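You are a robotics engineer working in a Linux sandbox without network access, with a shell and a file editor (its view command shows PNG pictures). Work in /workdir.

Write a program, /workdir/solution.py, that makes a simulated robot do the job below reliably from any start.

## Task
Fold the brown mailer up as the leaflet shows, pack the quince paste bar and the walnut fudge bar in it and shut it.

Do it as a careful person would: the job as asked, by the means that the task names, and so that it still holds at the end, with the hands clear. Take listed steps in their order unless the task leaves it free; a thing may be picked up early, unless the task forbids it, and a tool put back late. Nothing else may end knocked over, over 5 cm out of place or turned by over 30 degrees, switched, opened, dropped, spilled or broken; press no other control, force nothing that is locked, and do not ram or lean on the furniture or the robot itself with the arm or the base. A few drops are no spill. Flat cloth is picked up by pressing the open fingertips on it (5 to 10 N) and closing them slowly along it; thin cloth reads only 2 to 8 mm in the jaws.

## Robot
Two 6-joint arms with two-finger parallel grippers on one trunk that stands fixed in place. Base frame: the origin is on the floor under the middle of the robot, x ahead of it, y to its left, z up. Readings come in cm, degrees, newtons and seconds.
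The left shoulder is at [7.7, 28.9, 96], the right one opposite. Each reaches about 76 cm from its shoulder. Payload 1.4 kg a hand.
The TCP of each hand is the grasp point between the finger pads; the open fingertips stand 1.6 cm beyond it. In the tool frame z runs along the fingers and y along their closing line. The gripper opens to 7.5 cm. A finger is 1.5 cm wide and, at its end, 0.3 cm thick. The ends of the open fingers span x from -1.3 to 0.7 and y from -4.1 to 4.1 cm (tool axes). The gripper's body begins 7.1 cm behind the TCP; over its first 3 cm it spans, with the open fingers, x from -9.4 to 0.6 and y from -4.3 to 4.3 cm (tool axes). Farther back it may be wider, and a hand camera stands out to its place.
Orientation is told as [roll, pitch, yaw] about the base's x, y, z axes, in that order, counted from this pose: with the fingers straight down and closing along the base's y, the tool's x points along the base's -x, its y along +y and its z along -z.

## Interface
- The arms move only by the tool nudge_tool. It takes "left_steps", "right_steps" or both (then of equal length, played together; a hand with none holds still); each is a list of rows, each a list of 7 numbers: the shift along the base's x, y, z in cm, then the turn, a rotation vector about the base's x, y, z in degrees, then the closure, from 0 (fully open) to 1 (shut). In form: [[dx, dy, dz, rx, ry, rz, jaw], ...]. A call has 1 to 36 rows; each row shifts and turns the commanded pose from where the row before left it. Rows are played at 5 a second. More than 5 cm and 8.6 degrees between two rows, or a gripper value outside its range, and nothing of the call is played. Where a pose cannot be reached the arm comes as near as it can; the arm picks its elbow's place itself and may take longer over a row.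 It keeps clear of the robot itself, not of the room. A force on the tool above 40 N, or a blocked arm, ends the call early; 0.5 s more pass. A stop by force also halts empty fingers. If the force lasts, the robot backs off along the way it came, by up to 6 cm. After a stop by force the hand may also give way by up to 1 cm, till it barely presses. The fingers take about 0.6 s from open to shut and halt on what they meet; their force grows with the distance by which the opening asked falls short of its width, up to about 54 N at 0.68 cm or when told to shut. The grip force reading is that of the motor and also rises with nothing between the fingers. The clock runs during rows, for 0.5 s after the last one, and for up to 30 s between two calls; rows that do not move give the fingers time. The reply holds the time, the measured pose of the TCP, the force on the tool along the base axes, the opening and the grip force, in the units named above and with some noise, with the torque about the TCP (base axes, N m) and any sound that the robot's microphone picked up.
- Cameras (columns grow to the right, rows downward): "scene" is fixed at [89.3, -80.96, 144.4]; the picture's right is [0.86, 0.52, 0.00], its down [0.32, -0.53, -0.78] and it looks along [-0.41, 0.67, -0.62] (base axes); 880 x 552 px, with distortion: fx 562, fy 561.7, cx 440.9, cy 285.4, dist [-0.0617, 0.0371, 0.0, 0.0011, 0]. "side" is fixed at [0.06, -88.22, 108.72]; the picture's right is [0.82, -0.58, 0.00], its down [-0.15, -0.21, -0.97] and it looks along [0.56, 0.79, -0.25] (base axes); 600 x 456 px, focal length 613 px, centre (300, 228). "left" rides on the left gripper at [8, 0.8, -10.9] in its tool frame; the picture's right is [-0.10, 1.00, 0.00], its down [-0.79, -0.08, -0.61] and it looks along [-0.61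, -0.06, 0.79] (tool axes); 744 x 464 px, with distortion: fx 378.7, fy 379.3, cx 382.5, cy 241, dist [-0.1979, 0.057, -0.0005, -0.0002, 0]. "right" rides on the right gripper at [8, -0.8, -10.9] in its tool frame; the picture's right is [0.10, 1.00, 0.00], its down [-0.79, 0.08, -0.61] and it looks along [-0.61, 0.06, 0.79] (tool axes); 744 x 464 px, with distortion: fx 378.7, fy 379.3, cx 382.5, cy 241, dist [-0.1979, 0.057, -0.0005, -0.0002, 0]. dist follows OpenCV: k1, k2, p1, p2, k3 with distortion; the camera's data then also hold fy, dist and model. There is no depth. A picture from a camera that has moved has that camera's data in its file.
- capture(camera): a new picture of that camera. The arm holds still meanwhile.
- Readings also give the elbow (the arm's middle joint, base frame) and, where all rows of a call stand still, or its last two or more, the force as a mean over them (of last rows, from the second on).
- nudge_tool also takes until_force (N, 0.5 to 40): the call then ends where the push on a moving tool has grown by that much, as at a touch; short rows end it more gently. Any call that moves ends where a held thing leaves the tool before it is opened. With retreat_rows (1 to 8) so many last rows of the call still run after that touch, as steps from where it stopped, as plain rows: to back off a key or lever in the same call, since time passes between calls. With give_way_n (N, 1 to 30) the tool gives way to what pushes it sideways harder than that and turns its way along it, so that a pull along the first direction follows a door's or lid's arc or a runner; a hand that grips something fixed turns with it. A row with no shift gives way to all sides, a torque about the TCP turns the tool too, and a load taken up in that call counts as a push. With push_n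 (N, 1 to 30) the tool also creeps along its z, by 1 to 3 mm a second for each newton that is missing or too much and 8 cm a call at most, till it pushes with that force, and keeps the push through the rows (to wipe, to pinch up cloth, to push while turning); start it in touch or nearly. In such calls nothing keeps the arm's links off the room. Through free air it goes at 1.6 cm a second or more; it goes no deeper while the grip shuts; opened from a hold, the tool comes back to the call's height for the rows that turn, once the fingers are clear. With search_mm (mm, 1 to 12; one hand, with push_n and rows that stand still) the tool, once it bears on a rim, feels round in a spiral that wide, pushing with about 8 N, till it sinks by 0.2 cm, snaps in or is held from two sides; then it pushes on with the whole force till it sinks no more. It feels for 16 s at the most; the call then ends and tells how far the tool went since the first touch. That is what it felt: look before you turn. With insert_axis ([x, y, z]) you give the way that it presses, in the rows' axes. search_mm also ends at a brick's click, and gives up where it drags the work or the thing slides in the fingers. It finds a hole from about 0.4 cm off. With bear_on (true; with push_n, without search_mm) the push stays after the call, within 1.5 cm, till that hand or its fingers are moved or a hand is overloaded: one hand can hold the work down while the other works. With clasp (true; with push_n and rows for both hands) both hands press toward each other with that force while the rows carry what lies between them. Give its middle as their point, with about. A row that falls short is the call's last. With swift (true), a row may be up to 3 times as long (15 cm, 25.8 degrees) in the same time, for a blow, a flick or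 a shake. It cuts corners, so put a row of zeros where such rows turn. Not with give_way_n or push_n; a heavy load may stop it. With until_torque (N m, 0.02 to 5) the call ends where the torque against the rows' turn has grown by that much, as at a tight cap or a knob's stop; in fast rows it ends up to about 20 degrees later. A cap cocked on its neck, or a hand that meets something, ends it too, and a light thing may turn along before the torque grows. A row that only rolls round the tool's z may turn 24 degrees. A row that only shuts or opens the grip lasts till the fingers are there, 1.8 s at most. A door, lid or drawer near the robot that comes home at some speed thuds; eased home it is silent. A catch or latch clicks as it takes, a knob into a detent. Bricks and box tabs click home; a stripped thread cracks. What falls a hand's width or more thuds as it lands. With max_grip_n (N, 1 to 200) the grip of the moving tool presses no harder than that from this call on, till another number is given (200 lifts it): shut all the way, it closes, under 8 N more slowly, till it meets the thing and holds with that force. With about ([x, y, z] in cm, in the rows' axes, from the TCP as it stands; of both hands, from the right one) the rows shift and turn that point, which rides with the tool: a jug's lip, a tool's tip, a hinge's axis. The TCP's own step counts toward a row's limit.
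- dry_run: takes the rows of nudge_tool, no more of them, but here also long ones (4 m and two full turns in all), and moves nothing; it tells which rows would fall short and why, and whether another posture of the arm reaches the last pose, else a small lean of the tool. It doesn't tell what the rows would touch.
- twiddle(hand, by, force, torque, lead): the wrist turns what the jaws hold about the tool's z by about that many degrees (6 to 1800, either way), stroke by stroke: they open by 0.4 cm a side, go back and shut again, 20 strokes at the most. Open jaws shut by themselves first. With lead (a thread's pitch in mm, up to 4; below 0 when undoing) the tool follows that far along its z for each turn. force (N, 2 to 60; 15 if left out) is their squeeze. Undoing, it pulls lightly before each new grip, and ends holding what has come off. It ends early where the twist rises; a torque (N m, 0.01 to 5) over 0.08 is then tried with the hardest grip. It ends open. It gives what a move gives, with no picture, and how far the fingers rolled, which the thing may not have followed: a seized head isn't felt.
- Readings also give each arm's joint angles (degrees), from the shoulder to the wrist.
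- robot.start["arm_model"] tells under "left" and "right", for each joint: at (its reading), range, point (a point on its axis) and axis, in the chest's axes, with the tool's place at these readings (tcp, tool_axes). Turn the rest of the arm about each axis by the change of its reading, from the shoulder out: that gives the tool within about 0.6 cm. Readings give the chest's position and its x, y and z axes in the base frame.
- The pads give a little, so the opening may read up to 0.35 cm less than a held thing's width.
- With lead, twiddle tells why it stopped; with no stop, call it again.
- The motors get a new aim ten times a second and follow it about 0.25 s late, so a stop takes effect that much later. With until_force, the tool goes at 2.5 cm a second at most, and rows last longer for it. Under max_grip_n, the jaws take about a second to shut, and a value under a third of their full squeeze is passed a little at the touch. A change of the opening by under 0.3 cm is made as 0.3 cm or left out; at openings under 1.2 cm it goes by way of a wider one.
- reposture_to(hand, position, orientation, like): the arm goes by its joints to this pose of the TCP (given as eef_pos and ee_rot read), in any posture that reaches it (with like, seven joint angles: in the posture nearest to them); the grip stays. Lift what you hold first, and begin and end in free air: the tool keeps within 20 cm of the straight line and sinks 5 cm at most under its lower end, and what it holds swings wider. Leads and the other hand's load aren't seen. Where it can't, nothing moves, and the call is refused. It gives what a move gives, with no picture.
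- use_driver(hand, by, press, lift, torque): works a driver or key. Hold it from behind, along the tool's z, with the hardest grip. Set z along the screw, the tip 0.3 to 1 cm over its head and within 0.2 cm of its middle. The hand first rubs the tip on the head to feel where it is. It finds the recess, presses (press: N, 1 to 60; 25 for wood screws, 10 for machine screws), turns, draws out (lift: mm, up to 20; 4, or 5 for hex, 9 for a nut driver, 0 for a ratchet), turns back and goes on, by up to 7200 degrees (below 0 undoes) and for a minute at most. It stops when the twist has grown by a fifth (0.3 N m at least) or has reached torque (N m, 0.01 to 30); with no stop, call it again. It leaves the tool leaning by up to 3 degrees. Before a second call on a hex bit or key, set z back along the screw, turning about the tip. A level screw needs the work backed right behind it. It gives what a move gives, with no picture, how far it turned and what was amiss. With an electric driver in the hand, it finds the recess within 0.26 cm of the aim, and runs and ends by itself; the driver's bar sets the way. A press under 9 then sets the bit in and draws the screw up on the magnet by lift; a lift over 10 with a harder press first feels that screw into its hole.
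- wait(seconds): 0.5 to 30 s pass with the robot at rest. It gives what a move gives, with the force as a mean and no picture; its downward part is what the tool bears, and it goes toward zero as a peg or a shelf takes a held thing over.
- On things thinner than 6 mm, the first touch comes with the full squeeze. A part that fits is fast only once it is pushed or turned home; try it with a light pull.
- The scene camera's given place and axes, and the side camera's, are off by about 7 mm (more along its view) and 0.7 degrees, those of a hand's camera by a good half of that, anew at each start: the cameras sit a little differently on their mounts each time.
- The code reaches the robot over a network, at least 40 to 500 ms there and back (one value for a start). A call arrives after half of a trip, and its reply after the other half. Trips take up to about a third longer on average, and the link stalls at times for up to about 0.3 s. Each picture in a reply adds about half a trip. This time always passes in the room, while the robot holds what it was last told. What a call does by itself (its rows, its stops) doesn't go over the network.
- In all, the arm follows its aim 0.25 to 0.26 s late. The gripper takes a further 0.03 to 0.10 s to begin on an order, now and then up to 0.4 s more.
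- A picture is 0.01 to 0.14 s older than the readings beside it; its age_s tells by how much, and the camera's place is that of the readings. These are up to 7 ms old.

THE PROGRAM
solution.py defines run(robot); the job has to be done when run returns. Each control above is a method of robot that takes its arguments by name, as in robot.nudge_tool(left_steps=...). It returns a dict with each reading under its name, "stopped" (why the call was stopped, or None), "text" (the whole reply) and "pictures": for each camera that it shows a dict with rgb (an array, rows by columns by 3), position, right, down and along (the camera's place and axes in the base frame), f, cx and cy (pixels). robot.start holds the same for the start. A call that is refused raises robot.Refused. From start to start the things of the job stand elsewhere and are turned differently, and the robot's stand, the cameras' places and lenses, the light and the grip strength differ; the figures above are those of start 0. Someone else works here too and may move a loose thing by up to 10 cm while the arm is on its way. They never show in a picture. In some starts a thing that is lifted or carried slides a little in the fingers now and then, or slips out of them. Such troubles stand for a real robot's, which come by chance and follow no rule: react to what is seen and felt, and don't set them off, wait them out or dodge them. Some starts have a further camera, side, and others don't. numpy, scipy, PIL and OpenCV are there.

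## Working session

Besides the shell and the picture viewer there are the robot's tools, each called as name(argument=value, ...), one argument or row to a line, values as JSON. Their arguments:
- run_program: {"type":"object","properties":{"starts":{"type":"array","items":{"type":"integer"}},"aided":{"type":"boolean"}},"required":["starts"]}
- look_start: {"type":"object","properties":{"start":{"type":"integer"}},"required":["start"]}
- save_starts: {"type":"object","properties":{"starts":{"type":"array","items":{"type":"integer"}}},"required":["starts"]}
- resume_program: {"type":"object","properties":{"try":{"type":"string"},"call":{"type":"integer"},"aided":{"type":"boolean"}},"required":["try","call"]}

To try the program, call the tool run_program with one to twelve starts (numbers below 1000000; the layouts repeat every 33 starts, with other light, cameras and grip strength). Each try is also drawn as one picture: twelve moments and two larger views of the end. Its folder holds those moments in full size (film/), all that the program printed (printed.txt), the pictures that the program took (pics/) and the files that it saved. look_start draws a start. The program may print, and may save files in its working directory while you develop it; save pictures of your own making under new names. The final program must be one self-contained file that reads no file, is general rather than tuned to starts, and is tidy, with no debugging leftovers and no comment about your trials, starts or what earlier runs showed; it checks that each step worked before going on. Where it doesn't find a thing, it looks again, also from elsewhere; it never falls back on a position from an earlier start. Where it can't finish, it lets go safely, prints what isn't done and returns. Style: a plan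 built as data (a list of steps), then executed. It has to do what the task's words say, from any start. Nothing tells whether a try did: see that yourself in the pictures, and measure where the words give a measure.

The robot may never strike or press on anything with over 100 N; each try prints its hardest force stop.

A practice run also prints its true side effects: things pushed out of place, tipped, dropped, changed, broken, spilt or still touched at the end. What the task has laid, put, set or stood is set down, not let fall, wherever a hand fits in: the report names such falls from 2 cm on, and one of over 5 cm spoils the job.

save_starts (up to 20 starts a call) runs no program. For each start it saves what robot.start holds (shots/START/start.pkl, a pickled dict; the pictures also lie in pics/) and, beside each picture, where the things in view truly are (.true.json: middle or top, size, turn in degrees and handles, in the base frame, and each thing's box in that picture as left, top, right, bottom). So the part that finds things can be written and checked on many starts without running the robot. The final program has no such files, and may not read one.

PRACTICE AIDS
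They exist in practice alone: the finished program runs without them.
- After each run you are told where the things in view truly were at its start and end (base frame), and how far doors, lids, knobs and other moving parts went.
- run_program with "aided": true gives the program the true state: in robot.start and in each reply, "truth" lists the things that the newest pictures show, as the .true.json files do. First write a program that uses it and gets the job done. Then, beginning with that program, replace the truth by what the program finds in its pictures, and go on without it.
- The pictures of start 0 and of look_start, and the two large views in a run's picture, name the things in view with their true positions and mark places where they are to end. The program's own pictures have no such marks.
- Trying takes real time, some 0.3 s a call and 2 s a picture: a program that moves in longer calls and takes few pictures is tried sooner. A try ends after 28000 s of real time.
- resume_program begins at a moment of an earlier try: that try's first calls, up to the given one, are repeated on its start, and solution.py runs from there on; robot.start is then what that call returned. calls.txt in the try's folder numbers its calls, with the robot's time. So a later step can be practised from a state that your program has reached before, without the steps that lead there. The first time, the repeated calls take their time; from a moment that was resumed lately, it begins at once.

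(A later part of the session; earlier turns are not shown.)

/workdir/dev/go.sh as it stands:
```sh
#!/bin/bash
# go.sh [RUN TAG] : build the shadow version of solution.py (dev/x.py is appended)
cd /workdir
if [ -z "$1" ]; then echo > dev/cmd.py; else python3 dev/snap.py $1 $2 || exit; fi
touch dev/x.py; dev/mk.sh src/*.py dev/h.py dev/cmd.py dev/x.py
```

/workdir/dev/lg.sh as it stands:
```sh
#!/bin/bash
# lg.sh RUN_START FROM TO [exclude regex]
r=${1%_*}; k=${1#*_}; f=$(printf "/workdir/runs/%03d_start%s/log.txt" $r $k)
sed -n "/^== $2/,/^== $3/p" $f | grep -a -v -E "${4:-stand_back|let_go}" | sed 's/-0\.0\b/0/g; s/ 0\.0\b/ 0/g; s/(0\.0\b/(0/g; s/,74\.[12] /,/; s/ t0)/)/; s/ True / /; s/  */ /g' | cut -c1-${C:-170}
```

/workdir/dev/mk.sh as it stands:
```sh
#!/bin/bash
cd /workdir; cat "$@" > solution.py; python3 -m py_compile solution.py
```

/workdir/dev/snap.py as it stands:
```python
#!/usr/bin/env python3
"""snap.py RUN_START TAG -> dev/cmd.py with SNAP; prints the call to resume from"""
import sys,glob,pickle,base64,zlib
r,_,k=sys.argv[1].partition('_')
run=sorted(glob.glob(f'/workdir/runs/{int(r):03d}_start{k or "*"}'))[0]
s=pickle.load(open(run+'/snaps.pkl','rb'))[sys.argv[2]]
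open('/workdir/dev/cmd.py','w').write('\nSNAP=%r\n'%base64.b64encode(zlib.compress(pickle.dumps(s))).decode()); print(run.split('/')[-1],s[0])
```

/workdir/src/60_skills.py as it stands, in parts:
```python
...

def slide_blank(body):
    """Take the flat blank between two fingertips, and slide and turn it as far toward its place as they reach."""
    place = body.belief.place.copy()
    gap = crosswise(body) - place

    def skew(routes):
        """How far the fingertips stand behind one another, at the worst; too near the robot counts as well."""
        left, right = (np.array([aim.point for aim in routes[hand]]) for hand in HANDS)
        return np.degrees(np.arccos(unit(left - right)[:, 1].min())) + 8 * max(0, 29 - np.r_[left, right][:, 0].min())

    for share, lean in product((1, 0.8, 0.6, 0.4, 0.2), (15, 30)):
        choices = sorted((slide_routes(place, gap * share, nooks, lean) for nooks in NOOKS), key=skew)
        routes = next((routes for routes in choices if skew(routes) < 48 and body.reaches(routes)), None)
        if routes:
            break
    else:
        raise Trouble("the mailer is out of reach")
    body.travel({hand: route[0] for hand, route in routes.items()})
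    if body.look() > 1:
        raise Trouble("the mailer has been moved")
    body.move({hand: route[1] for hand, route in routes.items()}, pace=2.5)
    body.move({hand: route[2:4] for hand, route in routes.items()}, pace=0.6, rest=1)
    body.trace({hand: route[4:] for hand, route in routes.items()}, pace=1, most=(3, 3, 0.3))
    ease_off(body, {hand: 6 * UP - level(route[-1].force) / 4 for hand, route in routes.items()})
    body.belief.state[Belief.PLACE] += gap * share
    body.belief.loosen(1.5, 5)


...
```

resume_program(
  try="065_start10",
  call=66,
  aided=true,
)

```text
start 10: the program ran to its end; ended at 258 s after 114 calls; force stops 0; side effects: none; picture: runs/075_start10/film.png
truly, at the start (base frame, cm): brown mailer middle [40.8, 0.0, 74.1], turned -73.0 degrees; quince paste bar middle [38.3, 33.8, 74.9], turned 62.0 degrees; brown mailer inside top [41.2, 0.1, 74.3], turned -73.0 degrees; walnut fudge bar middle [66.5, -21.2, 74.8], turned -69.0 degrees; brown mailer left wall top middle [36.1, 15.1, 74.1], turned to 0.0 degrees (shut 90.0, open 0.0); brown mailer left inner wall middle [35.1, 18.2, 74.1], turned to 0.0 degrees (shut 90.0, open 0.0); brown mailer left front ear middle [29.2, 8.4, 74.1], turned to -0.0 degrees (shut 90.0, open 0.0); brown mailer left outer wall middle [37.1, 11.8, 74.1], turned to -0.0 degrees (shut 90.0, open 0.0); brown mailer left back ear middle [45.5, 13.5, 74.1], turned to 0.0 degrees (shut 90.0, open 0.0); brown mailer front wall middle [32.5, -2.6, 74.1], turned to 0.0 degrees (shut 90.0, open 0.0); brown mailer back wall middle [49.1, 2.6, 74.1], turned to -0.0 degrees (shut 90.0, open 0.0); brown mailer left lid wing middle [54.2, 15.2, 74.1], turned to 0.0 degrees (shut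 90.0, open 0.0); neck gasket middle [37.6, -66.0, 74.3], turned -90.0 degrees; brown mailer lid middle [57.2, 5.2, 74.1], turned to -0.0 degrees (shut 90.0, open 0.0); brown mailer right front ear middle [36.1, -13.5, 74.1], turned to -0.0 degrees (shut 90.0, open 0.0); brown mailer right outer wall middle [44.5, -11.8, 74.1], turned to -0.0 degrees (shut 90.0, open 0.0)
truly, at the end (base frame, cm): brown mailer middle [38.2, -9.7, 74.2], turned -1.0 degrees; quince paste bar middle [42.6, 41.1, 74.9], turned 0.0 degrees; brown mailer inside top [38.2, -9.3, 74.3], turned -1.0 degrees; walnut fudge bar middle [42.6, -41.8, 74.8], turned 0.0 degrees; brown mailer left lid wing middle [27.9, 7.7, 74.2], turned to 0.0 degrees (shut 90.0, open 0.0); brown mailer tuck flap middle [38.4, 15.7, 74.2], turned to -0.0 degrees (shut 90.0, open 0.0); brown mailer lid middle [38.4, 7.5, 74.2], turned to 0.0 degrees (shut 90.0, open 0.0); brown mailer left front ear middle [26.6, -18.2, 74.2], turned to 0.0 degrees (shut 90.0, open 0.0); brown mailer left back ear middle [26.8, -1.0, 74.2], turned to 0.0 degrees (shut 90.0, open 0.0); brown mailer front wall middle [38.1, -18.4, 74.2], turned to -0.0 degrees (shut 90.0, open 0.0); brown mailer back wall middle [38.3, -1.0, 74.2], turned to -0.0 degrees (shut 90.0, open 0.0); brown mailer right lid wing middle [48.8, 7.5, 74.2], turned to 0.0 degrees (shut 90.0, open 0.0); brown mailer left outer wall middle [25.8, -9.6, 74.1], turned to -0.0 degrees (shut 90.0, open 0.0); brown mailer left wall top middle [22.4, -9.6, 74.1], turned to -0.0 degrees (shut 90.0, open 0.0); brown mailer right front ear middle [49.6, -18.4, 74.2], turned to 0.0 degrees (shut 90.0, open 0.0); brown mailer left inner wall middle [19.0, -9.5, 74.1],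 turned to 0.0 degrees (shut 90.0, open 0.0)
truly, parts that move: brown mailer left wall top turns from 90 (shut) to 0 (open) degrees: 0 at the start, 0 to 0 on the way, -0 at the end; brown mailer left inner wall turns from 90 (shut) to 0 (open) degrees: 0 at the start, 0 to 0 on the way, 0 at the end; brown mailer left front ear turns from 90 (shut) to 0 (open) degrees: -0 at the start, -0 to -0 on the way, 0 at the end; brown mailer left outer wall turns from 90 (shut) to 0 (open) degrees: -0 at the start, -0 to -0 on the way, -0 at the end; brown mailer left back ear turns from 90 (shut) to 0 (open) degrees: 0 at the start, 0 to 0 on the way, 0 at the end; brown mailer front wall turns from 90 (shut) to 0 (open) degrees: 0 at the start, 0 to 0 on the way, -0 at the end; brown mailer back wall turns from 90 (shut) to 0 (open) degrees: -0 at the start, -0 to -0 on the way, -0 at the end; brown mailer left lid wing turns from 90 (shut) to 0 (open) degrees: 0 at the start, 0 to 0 on the way, 0 at the end
lay the blank crosswise: the right hand has strayed from its way
END 4.1 call 180 t258 cpu7 pics 39 M(38.2,-9.7,74.2 y-1 t0) err(0.1 0.3 0.4) 
tries 3.2 3.3 3.4 3.5 3.6
```

```bash
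cd /workdir && C=160 dev/lg.sh 75_10 "3.1" "4.1" "let_go|look#|stand_back|ease_off" | sed 's/slide_blank//' | head -24; echo 'STOP[:]=[12]' > dev/x.py; dev/go.sh 65_13 11.1
```

```text
== 3.1 lay the blank crosswise call 69 t104 M(40.3,0.2,y-75) err(0.2 0.4 0.4) 
 70  l(-10.1 23.8 7.5) r(16.0 -7.5 6.9) M(40.3,0.2,y-75)
 74  l(-10.2 23.7 1.3) r(16.0 -7.5 0.7) 
 75  l(-9.4 22.7 0.5)e(-0.9 0.3 0.1)F(-3 3 5) r(15.5 -7.6 0.2)e(1.0 -1.4 0.1)F(4 -4 6) 
 76  l(-9.4 22.8 0.5)e(-0.8 0.3 0.1)F(-1 6 6) r(15.5 -7.6 0.2)e(1.0 -1.5 0.1)F(2 -5 7) 
 77  l(-11.9 20.1 0.5)e(-0.1 0.8 0.2)F(-3 7 3) r(17.5 -3.3 0.2)e(0.6 0.3 0.1)F(5 -7 5) M(40.6,-1.0,y-64)
 78  l(-14.8 15.5 0.4)e(-0.4 0.4 0.1)F(-5 6 4) r(19.1 -0.4 0.3)e(0.5 0.7 0.1)F(5 -7 6) M(39.9,-2.6,y-51)
 79  l(-16.2 10.5 0.4)F(-7 5 5) r(19.6 2.5 0.6)e(0 0.9 0.3)F(6 -3 4) M(39.8,-4.6,y-38)
 80  l(-14.5 4.6 0.3)e(2.4 -0.2 0.1) r(15.7 5.0 0.8)e(-4.1 1.1 0.5) M(39.2,-8.6,y-26)
lay the blank crosswise: the right hand has strayed from its way
== 3.2 lay the blank crosswise call 90 t136 M(39.2,-9.5,y-26) err(0.3 0.5 -0.1) 
 91  l(-9.8 23.6 7.2) r(-3.0 -13.9 6.8) 
 95  l(-10.1 23.6 0.8) r(-3.0 -13.8 0.6) 
 96  l(-8.2 22.2 0.1)F(-5 3 2) r(-3.0 -12.2 0.1)F(-3 -6 3) M(39.6,-9.7,y-27)
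 97  l(-8.2 22.0 0.1)e(0.3 -0.5 0)F(1 3 4) r(-2.8 -12.0 0.1)F(-1 -4 6) M(40.4,-10.0,y-30)
 98  l(-9.4 21.7 0.2)e(1.0 0 0.1)F(3 4 3) r(-2.6 -11.9 0.1)F(-2 -5 4) M(41.1,-10.3,y-33)
 99  l(-11.4 19.7 0.2)e(0.8 -1.0 0.1)F(4 2 3) r(-2.3 -11.8 0.1)e(-0.7 0.4 0)F(-4 -4 4) 
 100  l(-13.4 19.0 0.2)e(0.6 -0.7 0.1) r(-2.0 -11.7 0.1)e(-1.1 0.7 0)F(-4 -1 4) M(41.4,-10.0,y-33)
 101  l(-15.1 18.4 0.2)e(0.6 -0.1 0.1) r(-0.7 -11.8 0.1)e(-0.6 0.7 0)F(-6 -2 4) 
 102  l(-17.5 17.4 0.2) r(0.2 -12.0 0.1)e(-0.4 0.5 0)F(-4 -0 3) 
 103  l(-18.2 16.3 0.2)e(0.5 0.4 0.1) r(0.7 -12.1 0.1)e(-0.6 0.3 0)F(-6 0 6) 
== 3.3 lay the blank crosswise call 108 t160 M(41.5,-10.0,y-32) err(0.2 0.4 -0.1) 
 109  l(-10.0 23.8 7.2) r(-3.1 -13.9 6.6) 
 113  l(-10.1 23.6 0.9) r(-3.0 -13.9 0.5) 
065_start13 385
```

resume_program(
  try="065_start13",
  call=385,
  aided=true,
)

```text
start 13: the program ran to its end; ended at 922 s after 55 calls; force stops 0; side effects: none; picture: runs/076_start13/film.png
truly, at the start (base frame, cm): brown mailer middle [31.6, -9.7, 74.1], turned -90.0 degrees; quince paste bar middle [41.9, 22.3, 74.9], turned 25.0 degrees; brown mailer inside top [32.0, -9.7, 74.3], turned -90.0 degrees; walnut fudge bar middle [41.9, -42.3, 74.8], turned -134.0 degrees; brown mailer left front ear middle [23.0, 1.8, 74.1], turned to -0.0 degrees (shut 90.0, open 0.0); brown mailer left wall top middle [31.5, 6.1, 74.1], turned to 0.0 degrees (shut 90.0, open 0.0); brown mailer left outer wall middle [31.5, 2.7, 74.1], turned to -0.0 degrees (shut 90.0, open 0.0); brown mailer left inner wall middle [31.5, 9.4, 74.1], turned to 0.0 degrees (shut 90.0, open 0.0); brown mailer left back ear middle [40.1, 1.8, 74.1], turned to 0.0 degrees (shut 90.0, open 0.0); brown mailer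 front wall middle [22.9, -9.7, 74.1], turned to 0.0 degrees (shut 90.0, open 0.0); brown mailer back wall middle [40.3, -9.7, 74.1], turned to -0.0 degrees (shut 90.0, open 0.0); neck gasket middle [27.6, -81.0, 74.3], turned -90.0 degrees; brown mailer left lid wing middle [48.9, 0.8, 74.1], turned to 0.0 degrees (shut 90.0, open 0.0); level sleeve middle [47.6, -75.0, 77.5], turned -90.0 degrees; riser tube middle [47.6, -81.0, 83.6], turned -90.0 degrees; brown mailer right front ear middle [23.0, -21.2, 74.1], turned to -0.0 degrees (shut 90.0, open 0.0)
truly, at the end (base frame, cm): brown mailer middle [41.3, 1.3, 74.1], turned -89.0 degrees; quince paste bar middle [42.5, 41.2, 74.9], turned -1.0 degrees; brown mailer inside top [41.7, 1.3, 74.3], turned -89.0 degrees; walnut fudge bar middle [42.5, -41.8, 74.8], turned 180.0 degrees; brown mailer left lid wing middle [47.6, 11.9, 85.8], turned to 0.4 degrees (shut 90.0, open 0.0); brown mailer right lid wing middle [48.0, -9.0, 85.8], turned to 0.9 degrees (shut 90.0, open 0.0); brown mailer left wall top middle [41.1, 10.3, 80.2], turned to 93.0 degrees (shut 90.0, open 0.0); brown mailer right wall top middle [41.5, -7.7, 80.2], turned to 93.1 degrees (shut 90.0, open 0.0); brown mailer left front ear middle [37.9, 10.3, 77.1], turned to 89.5 degrees (shut 90.0, open 0.0); brown mailer right front ear middle [38.3, -7.7, 77.1], turned to 89.5 degrees (shut 90.0, open 0.0); brown mailer left outer wall middle [41.1, 10.7, 77.2], turned to 89.5 degrees (shut 90.0, open 0.0); brown mailer right outer wall middle [41.5, -8.0, 77.2], turned to 89.6 degrees (shut 90.0, open 0.0); brown mailer left inner wall middle [41.1, 10.0, 77.2], turned to 86.3 degrees (shut 90.0, open 0.0); brown mailer right inner wall middle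 [41.5, -7.3, 77.2], turned to 86.3 degrees (shut 90.0, open 0.0); brown mailer tuck flap middle [48.6, 1.5, 93.8], turned to 10.4 degrees (shut 90.0, open 0.0); brown mailer left back ear middle [44.3, 10.4, 77.1], turned to 89.5 degrees (shut 90.0, open 0.0)
truly, parts that move: brown mailer left front ear turns from 90 (shut) to 0 (open) degrees: -0 at the start, -18.9 to 157.3 on the way, 89.5 at the end; brown mailer left wall top turns from 90 (shut) to 0 (open) degrees: 0 at the start, 0 to 98.8 on the way, 93 at the end; brown mailer left outer wall turns from 90 (shut) to 0 (open) degrees: -0 at the start, -0.3 to 90.5 on the way, 89.5 at the end; brown mailer left inner wall turns from 90 (shut) to 0 (open) degrees: 0 at the start, 0 to 106.3 on the way, 86.3 at the end; brown mailer left back ear turns from 90 (shut) to 0 (open) degrees: 0 at the start, -32.9 to 148.1 on the way, 89.5 at the end; brown mailer front wall turns from 90 (shut) to 0 (open) degrees: 0 at the start, 0 to 144.9 on the way, 89.2 at the end; brown mailer back wall turns from 90 (shut) to 0 (open) degrees: -0 at the start, -0 to 149.5 on the way, 89.1 at the end; brown mailer left lid wing turns from 90 (shut) to 0 (open) degrees: 0 at the start, 0 to 0.4 on the way, 0.4 at the end
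END 12.1 call 440 t921 cpu2 pics 9 M(41.3,1.3,74.1 y-89 t0) err(0.3 0.2 0.3) Ltop=90/93 Lin=90/86 Rtop=89/93 Rin=90/86
tries
```

```bash
cd /workdir && C=150 dev/lg.sh 76_13 "11.1" "11.2" "stand_back|let_go|straighten|hold_" | head -50
```

```text
== 11.1 fold and lock the left side wall call 388 t806 M(41.2,1.3,y-89) err(0.3 0.2 0.5) Rtop=89/93 Rin=90/86
 392 meet_edge l(-24.0 0.1 7.0)e(-0.5 0.1 -0.1) 
 393 meet_edge l(-23.6 -0.3 0.6)e(-0.4 -0.3 -0.2) 
 394 meet_edge l(-21.9 -0.1 0.2)F(-8 -1 3) r(1.5 -0.6 0.8)e(-0.5 -0.3 0.5)F(5 -2 23) 
 395 pry_flap l(-21.9 -0.1 0.1)F(-9 1 -1) r(1.5 -0.6 0.8)e(-0.5 -0.3 0.5)F(4 -3 24) 
 396 pry_flap l(-21.9 -0.1 0.8)F(-8 -1 -1) r(1.5 -0.6 0.8)e(-0.5 -0.3 0.5)F(6 -2 23) Lout=2
 397 pry_flap l(-21.8 -0.1 1.6)F(-7 -0 -1) r(1.5 -0.6 0.8)e(-0.5 -0.3 0.5)F(5 -4 23) Ltop=5 Lin=5
 398 pry_flap l(-21.5 -0.1 2.5)F(-8 0 0) r(1.5 -0.6 0.8)e(-0.5 -0.3 0.5)F(6 -4 23) Lout=-0 Ltop=11 Lin=11
 399 pry_flap l(-21.2 -0.1 3.1)F(-9 -0 2) r(1.5 -0.6 0.8)e(-0.5 -0.3 0.5)F(5 -2 22) Ltop=14 Lin=14
 400 pry_flap l(-20.7 -0.2 3.9)F(-8 0 2) r(1.5 -0.6 0.8)e(-0.5 -0.3 0.5)F(3 -1 22) Lin=23
 401 pry_flap l(-20.0 -0.2 4.7)F(-7 -1 4) r(1.5 -0.6 0.8)e(-0.5 -0.3 0.5)F(4 -2 24) Lin=32
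 402 pry_flap l(-25.0 -0.4 10.5)e(-0.4 -0.3 -0.2) r(1.7 -0.5 0.8)e(-0.3 -0.2 0.5)F(1 -3 24) Ltop=2 Lin=13
 look#0 405 slr 384/389 err(0.3 0.5 0.4) Rtop=89/93 Rin=90/86 | 
 406 roll_flap l(-25.9 -1.4 6.1)e(-0.4 -0.4 -0.3) 
 407 roll_flap l(-20.8 -1.4 0.2) 
 408 roll_flap l(-19.7 -1.6 3.8)e(-0.2 -0.6 -0.2) Lout=10 Ltop=8 Lin=20
 409 roll_flap l(-16.8 -1.0 7.6) Lout=33 Ltop=11 Lin=24
 410 roll_flap l(-13.1 -0.9 8.9) Lbear=86 Lout=57
 411 roll_flap l(-10.4 -1.5 8.2)e(0.4 -0.5 -0.1) Lfear=88 Lbear=88 Lout=80 Ltop=8 Lin=19
 412 roll_flap l(-9.4 -1.9 7.0)e(-0.4 -0.9 -0.6)F(-5 1 4) Lfear=90 Lbear=90 Lout=90 Lin=15
 413 roll_flap l(-9.4 -1.8 7.1)e(-1.2 -0.8 -0.3)F(-9 -5 11) Ltop=11
 414 roll_flap l(-9.3 -1.9 7.1)e(-1.6 -0.9 0)F(-11 -6 16) Lbear=92 Ltop=13
 415 roll_flap l(-6.6 -0.7 6.0)e(0.4 0.3 -0.4)F(-3 -3 4) Ltop=89 Lin=23
 416 roll_flap l(-6.4 -0.7 5.4)e(0.3 0.3 -0.2)F(-4 -4 2) Lbear=90 Ltop=99
 EXTRA 417 nudge_tool {'right hand out of reach, approached as far as the arm can': 'row 5 (row 5: the arm would meet the other arm; short by 0.6 cm a
 418 ease_off r(3.7 -5.9 10.9)e(0.2 -0.6 -0.8) Lout=88 M(41.7,-0.1,y-90)
 419 leave_floor r(17.7 -5.8 11.1)e(0.1 -0.4 -0.6) 
 420 roll_flap l(-4.8 -0.3 5.0)e(1.6 0.7 0.5) Lout=90 Lin=30
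 421 roll_flap l(-5.4 -0.5 3.8)e(1.0 0.5 0.7) Lin=47 M(41.5,0.3,y-90)
 422 roll_flap l(-6.6 -1.4 1.5) Lin=58 M(41.0,1.7,y-90)
 423 close_wall l(-8.2 -1.4 1.2) 
 424 close_wall l(-9.0 -1.1 1.3)w0.85 g36 Ltop=74 Lin=106 M(41.4,1.3,74.3 y-89 t1)
 426 stroke_wall l(-9.0 -1.4 2.8) Ltop=79 Lin=100
 EXTRA 428 nudge_tool {'heard': 'click, click'} None
 428 stroke_wall l(-8.9 -1.4 2.9)F(1 -2 12)w0.92 g10 Ltop=80
 429 stroke_wall l(-9.0 -1.6 2.8)w0.92 g11 
 431 stroke_wall l(-9.4 -1.3 2.4) Lin=99
 432 stroke_wall l(-9.3 -5.5 11.4) 
 433 press_wall l(-10.2 -1.1 9.3)e(-0.4 -0.5 -0.1) 
 434 press_wall l(-9.1 -1.3 6.4)e(-0.3 -0.7 0)F(-4 -3 23) Ltop=94 Lin=86
 435 press_wall l(-13.1 -0.8 11.3) 
 look#1 440 slr 768/777 err(0.3 0.2 0.3) Ltop=90/93 Lin=90/86 Rtop=89/93 Rin=90/86 | 
== 12.1 pack the quince paste bar call 440 t921 M(41.3,1.3,y-89) err(0.3 0.2 0.3) Ltop=90/93 Lin=90/86 Rtop=89/93 Rin=90/86
END 12.1 call 440 t921 cpu2 pics 9 M(41.3,1.3,y-89) err(0.3 0.2 0.3) Ltop=90/93 Lin=90/86 Rtop=89/93 Rin=90/86
tries 
```

```bash
cd /workdir; wc -l src/*; cat dev/x.py; cat dev/go.sh
```

```text
   93 src/10_base.py
   93 src/20_mailer.py
  149 src/30_arm.py
  351 src/40_sight.py
  205 src/50_body.py
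   48 src/55_looking.py
  521 src/60_skills.py
  203 src/65_bars.py
  119 src/70_lid.py
   86 src/80_plan.py
 1868 total
STOP[:]=[12]
#!/bin/bash
# go.sh [RUN TAG] : build the shadow version of solution.py (dev/x.py is appended)
cd /workdir
if [ -z "$1" ]; then echo > dev/cmd.py; else python3 dev/snap.py $1 $2 || exit; fi
touch dev/x.py; dev/mk.sh src/*.py dev/h.py dev/cmd.py dev/x.py
```

```bash
cd /workdir; cat src/10_base.py src/20_mailer.py src/30_arm.py
```

```text
"""Fold the brown mailer, pack the two bars in it and shut it.

Lengths are in cm, angles in degrees, forces in N. The mailer's own axes are u (to its right), v (toward its lid)
and z (up from the table). A filter fits a hinged model of the mailer to its outline in the pictures and learns
the errors of the arms and cameras along with it. PLAN, at the end, lists the steps and the check on each.
"""
import re
from contextlib import suppress
from copy import copy
from dataclasses import dataclass, field, replace
from functools import partial
from itertools import product
from typing import Callable

import cv2
import numpy as np
from scipy.ndimage import map_coordinates
from scipy.spatial.transform import Rotation

TABLE = 74.0
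HANDS = ("left", "right")
SIDE = {"left": -1, "right": 1}
OTHER = {"left": "right", "right": "left"}
UP = np.array([0.0, 0.0, 1.0])


class Trouble(Exception):
    """A step did not go as it should."""


class OutOfReach(Trouble):
    """A move was not begun, because a hand cannot follow it."""


# ---------------------------------------------------------------- geometry

def vec(*values):
    return np.array(values, float)


def unit(vector):
    return vector / (np.linalg.norm(vector, axis=-1, keepdims=True) + 1e-12)


def sin(degrees):
    return np.sin(np.radians(degrees))


def cos(degrees):
    return np.cos(np.radians(degrees))


def turn(vector):
    return cv2.Rodrigues(np.radians(np.asarray(vector, float)))[0]


def turn_between(first, second):
    return Rotation.from_matrix(second @ first.T).as_rotvec(degrees=True)


def pose(position, axes):
    matrix = np.eye(4)
    matrix[:3, :3], matrix[:3, 3] = axes, position
    return matrix


def swing(pivot, vector):
    """The motion that turns about a point."""
    axes = turn(vector)
    return pose(pivot - axes @ pivot, axes)


def shifted(error):
    """The motion by a shift and a turn, given as six numbers."""
    return pose(error[:3], turn(error[3:6]))


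def carry(matrix, points):
    return np.asarray(points, float) @ matrix[:3, :3].T + matrix[:3, 3]


def squared(axes):
    left, _, right = np.linalg.svd(np.asarray(axes, float))
    return left @ right


def wrap(degrees):
    return (degrees + 180) % 360 - 180


def fill(mask, pixels):
    cv2.fillPoly(mask, [np.round(pixels * 4).astype(np.int32)], 1, shift=2)


# ---------------------------------------------------------------- the mailer

BOARD = 0.3
CREASE_STIFFNESS = 0.028        # N cm per degree, for each cm of crease


def both_halves(half):
    return half + [(-u, v) for u, v in reversed(half)]


@dataclass
class Panel:
    """A piece of the flat blank, hinged to its parent along u or v; `out` points away from the hinge."""
    parent: str
    hinge: float
    out: tuple
    corners: list

    def __post_init__(self):
        self.out = vec(*self.out, 0)
        self.axis = np.cross(self.out, UP)
        self.pivot = self.out * self.hinge + UP * BOARD / 2
        corners = np.array([(u, v, BOARD / 2) for u, v in self.corners])
        if np.cross(corners, np.roll(corners, -1, 0))[:, 2].sum() < 0:
            corners = corners[::-1]
        outward = corners @ self.out
        self.reach = outward.max() - self.hinge
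        self.stiffness = CREASE_STIFFNESS * np.ptp(corners[outward < outward.min() + 0.01] @ self.axis)
        rim, along = [], []
        for a, b in zip(corners, np.roll(corners, -1, 0)):
            count = max(1, round(np.linalg.norm(b - a) / 0.45))
            rim += [a + (b - a) * (i + 0.5) / count for i in range(count)]
            along += [unit(b - a)] * count
        self.rim, self.along = np.array(rim), np.array(along)
        self.shape = np.zeros((600, 600), np.uint8)
        fill(self.shape, 10 * corners[:, :2] + 300)

    def hides(self, eyes, points):
        """Whether the panel lies between eyes and points, both given as if the blank lay flat."""
        near, far = eyes[..., 2:] - BOARD / 2, points[..., 2:] - BOARD / 2
        crossing = points + (eyes - points) * far / (far - near)
        column, row = np.moveaxis(np.clip(10 * crossing[..., :2] + 300, 0, 599).astype(int), -1, 0)
        return ((near * far < 0) & (abs(far) > 0.2))[..., 0] & (self.shape[row, column] > 0)


def blank():
    panels = {
        "floor": Panel(None, 0, (0, 1), both_halves([(9.32, -5.65), (9.32, 5.65)])),
        "front wall": Panel("floor", 5.65, (0, -1), both_halves(
            [(0.3, -10.75), (0.85, -11.15), (1.07, -11.78), (9, -11.78), (9, -5.65)])),
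        "back wall": Panel("floor", 5.65, (0, 1), both_halves([(9, 5.65), (9, 11.76)])),
        "lid": Panel("back wall", 11.76, (0, 1), both_halves([(8.22, 11.76), (8.22, 22.7)])),
        "tuck flap": Panel("lid", 22.7, (0, 1), both_halves(
            [(7.72, 22.7), (7.72, 26.2), (7.44, 27.2), (6.7, 27.93), (5.72, 28.22)])),
    }
    ear = [(9, 5.97), (13.9, 5.97), (14.2, 6.25), (14.2, 10.03), (11.75, 11.39), (9, 11.59)]
    inner = [(16.1, 5.39), (22, 5.1), (22, 4.05), (22.27, 3.85), (22.27, 2.1), (22, 1.9)]
    wing = [(8.22, 12), (9.4, 12.36), (10.6, 13.1), (12.05, 14.72), (13.38, 16.75), (13.38, 20.3), (8.22, 22.1)]
    for side, s in SIDE.items():
        for name, parent, hinge, corners in (
                ("front ear", "front wall", 9, [(u, -v) for u, v in ear]),
                ("back ear", "back wall", 9, ear),
                ("outer wall", "floor", 9.32, [(9.32, -5.8), (15.42, -5.8), (15.42, 5.8), (9.32, 5.8)]),
                ("wall top", f"{side} outer wall", 15.42, [(15.42, -5.42), (16.1, -5.4), (16.1, 5.4), (15.42, 5.42)]),
                ("inner wall", f"{side} wall top", 16.1, inner + [(u, -v) for u, v in reversed(inner)]),
                ("wing", "lid", 8.22, wing)):
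            panels[f"{side} {name}"] = Panel(parent, hinge, (s, 0), [(s * u, v) for u, v in corners])
    return panels


PANELS = blank()
CREASES = list(PANELS)[1:]


def panel_poses(place, angles):
    """Where each panel is carried to, for the mailer at (x, y, yaw) with these crease angles."""
    poses = {"floor": pose((place[0], place[1], TABLE), turn(UP * place[2]))}
    for name, angle in zip(CREASES, angles):
        panel = PANELS[name]
        poses[name] = poses[panel.parent] @ swing(panel.pivot, panel.axis * angle)
    return poses


def hangs_on(name):
    """The creases between the floor and this panel."""
    return [] if name == "floor" else [name] + hangs_on(PANELS[name].parent)


def is_card(point):
    """Whether a point of the flat blank's plane lies on the blank or close by it."""
    return any(cv2.pointPolygonTest(panel.rim[:, :2].astype(np.float32), tuple(point[:2]), True) > -0.8
               for panel in PANELS.values())

# ---------------------------------------------------------------- the arms

TIP = vec(0, 0, 1.6)
CAMERA = vec(8, 0, -10.9)
FULL_OPENING = 7.5
FINGERS_DOWN = np.diag([-1.0, 1.0, -1.0])
JOINTS = [0, 1, 3, 4, 5, 6]
STIFFNESS = vec(80, 80, 80, 10, 10, 10)             # N m per radian
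STRENGTH = vec(11.5, 11.5, 11.5, 2.8, 2.8, 2.8)     # N m
FLEX = 0.07                                         # the links' share in a joint's give, which its reading misses
FRICTION = vec(0.25, 0.6, 0.55, 0.5, 0.35, 0.3)     # degrees by which a joint trails its command
BALL = unit(np.array(list(product((-1, 0, 1), repeat=3)), float))
# An arm's flaws: joint offsets, its foot's shift and turn, its camera's shift and turn.
FLAW_SPREAD = vec(1.5, 1.5, 1.5, 3, 3, 3, 1, 0.7, 0.5, 0.4, 0.4, 0.4, 0.3, 0.3, 0.3, 0.4, 0.4, 0.4)


def block(xs, ys, zs):
    return np.array(list(product(xs, ys, zs)), float)


def hand_parts(opening):
    """The fingers, the gripper's body, the wrist and the camera, each given by its corners in the tool's axes."""
    blade = [(0.7, 0, 1.6), (0.7, 0.3, 1.6), (-0.7, 0, 1.6), (-0.7, 0.3, 1.6), (-4.5, 0, -2), (-4.5, 1.2, -2)]
    finger = np.vstack([blade, block((0.9, -9), (0, 2.5), (-4.7, -6.5))]) + (0, opening / 2, 0)
    return [finger, finger * (1, -1, 1), block((0.9, -9.4), (-4.5, 4.5), (-6, -9)),
            block((-1.3, -7.3), (-3, 3), (-9, -24)), block((-1, 10), (-1.8, 1.8), (-9.5, -13.5))]


class Arm:
    """One arm: its kinematics, its last readings and its last command."""

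    def __init__(self, name, start):
        model, chest = start["arm_model"][name], np.array(start["chest position"])
        self.name = name
        self.zero = np.array(model["at"])[JOINTS]
        self.limits = np.array(model["range"])[JOINTS].T
        self.points = np.array(model["point"])[JOINTS] + chest
        self.axes = unit(np.array(model["axis"])[JOINTS])
        self.tool = pose(np.array(model["tcp"]) + chest, squared(np.array(model["tool_axes"]).T))
        self.flaws, self.asked = np.zeros(len(FLAW_SPREAD)), np.array(start[f"{name}_joint angles"])[JOINTS]
        self.read(start)
        self.jaw = round(1 - self.opening / FULL_OPENING, 2)
        self.command, self.asked = self.reading, self.joints
        self.aim_here()

    def read(self, reply):
        tilt = Rotation.from_euler("xyz", reply[f"{self.name}_ee_rot"], degrees=True).as_matrix()
        joints = np.array(reply[f"{self.name}_joint angles"])[JOINTS]
        self.joints = joints - FLEX * (self.asked - joints)
        self.flex = self.chain(self.joints)[0] @ np.linalg.inv(self.chain(joints)[0])
        self.reading = self.flex @ pose(reply[f"{self.name}_eef_pos"], tilt @ FINGERS_DOWN)
        self.opening = reply[f"{self.name}_width"]
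        self.force = np.array(reply[f"{self.name}_ft_force"])

    def aim_here(self):
        self.goal, self.lead = self.joints, np.zeros(6)
        self.aim = Aim(self.tip(), self.true_pose()[:3, :3], self.jaw)

    def chain(self, joints):
        """The tool's pose, and a point on each joint's axis with that axis."""
        motion, points, axes = np.eye(4), [], []
        for point, axis, angle in zip(self.points, self.axes, joints - self.zero):
            points.append(motion[:3, :3] @ point + motion[:3, 3])
            axes.append(motion[:3, :3] @ axis)
            motion = motion @ swing(point, axis * angle)
        return motion @ self.tool, np.array(points), np.array(axes)

    def foot(self, flaws):
        return pose(flaws[6:9], np.eye(3)) @ swing(self.points[0], flaws[9:12])

    def correction(self, joints, flaws):
        """The motion from where the tool is read to where it is."""
        return self.foot(flaws) @ self.chain(joints + flaws[:6])[0] @ np.linalg.inv(self.chain(joints)[0])

    def true_pose(self):
        return self.correction(self.joints, self.flaws) @ self.reading

    def tip(self, at=TIP):
        return carry(self.true_pose(), at)

    def parts(self, whole):
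        """Points on the hand's convex parts and, for the whole arm, on its links."""
        shares, tool = np.linspace(0, 1, 6)[:, None, None, None], self.true_pose()
        parts = [carry(tool, (part[:, None] * shares + part * (1 - shares)).reshape(-1, 3))
                 for part in hand_parts(self.opening)]
        points = self.chain(self.joints + self.flaws[:6])[1]
        links = [(np.linspace(a, b, 4)[:, None] + 4.8 * BALL).reshape(-1, 3) for a, b in zip(points[:4], points[1:])]
        return parts + links if whole else parts[:3]

    def solve(self, target, joints):
        """The joint readings that bring the tool truly to a pose, and by how far they miss it."""
        target = np.linalg.inv(self.foot(self.flaws)) @ target
        for _ in range(40):
            tool, points, axes = self.chain(joints + self.flaws[:6])
            gap = np.r_[target[:3, 3] - tool[:3, 3], 20 * np.radians(turn_between(tool[:3, :3], target[:3, :3]))]
            if np.linalg.norm(gap) < 0.005:
                break
            slope = np.vstack([np.cross(axes, tool[:3, 3] - points).T, 20 * axes.T])
            step = np.degrees(np.linalg.solve(slope.T @ slope + 0.5 * np.eye(6), slope.T @ gap))
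            joints = np.clip(joints + step * min(1, 20 / abs(step).max()), self.limits[0] + 1, self.limits[1] - 1)
        return joints, np.linalg.norm(gap)

    def posture(self, aim):
        """Like solve, but from an easy posture that faces the aim."""
        x, y, _ = carry(aim.pose(), (0, 0, -18)) - self.points[0]
        easy = vec(self.zero[0], 15, 85, 50, 90, 0)
        now = self.chain(easy)[0][:3, 3] - self.points[0]
        easy[0] += self.axes[0, 2] * np.degrees(np.arctan2(y, x) - np.arctan2(now[1], now[0]))
        for share in (1 / 3, 2 / 3, 1):
            tool = self.chain(easy + self.flaws[:6])[0]
            easy, miss = self.solve(Aim(carry(tool, TIP), tool[:3, :3], 0).toward(aim, share).pose(), easy)
        return easy, miss

    def command_for(self, aim):
        """The joint angles to ask for, to take the arm on to an aim: they lead it by its friction and give."""
        goal, miss = self.solve(aim.pose(), self.goal)
        if miss > 1:
            raise OutOfReach(f"the {self.name} hand cannot reach {np.round(aim.point, 1)}")
        self.lead = np.clip(self.lead + 2 * (goal - self.goal), -FRICTION, FRICTION)
        self.goal = goal
        tool, points, axes = self.chain(goal)
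        torque = np.cross(axes, carry(tool, aim.at) - points) @ aim.force / 100
        torque /= max(1, abs(torque / STRENGTH).max())
        return goal + self.lead + (1 + FLEX) * np.degrees(torque / STIFFNESS)


@dataclass
class Aim:
    """Where a point of the tool is to be, how the tool stands, the jaws' closure and the push at that point."""
    point: np.ndarray
    axes: np.ndarray
    jaw: float
    force: np.ndarray = field(default_factory=lambda: np.zeros(3))
    at: np.ndarray = field(default_factory=TIP.copy)

    def pose(self):
        return pose(self.point - self.axes @ self.at, self.axes)

    def toward(self, other, share):
        def mix(a, b):
            return a + (b - a) * share
        return Aim(mix(carry(self.pose(), other.at), other.point),
                   turn(turn_between(self.axes, other.axes) * share) @ self.axes,
                   mix(self.jaw, other.jaw), mix(self.force, other.force), other.at)

    def moved(self, shift, force=(0, 0, 0)):
        return replace(self, point=self.point + shift, force=vec(*force))
```

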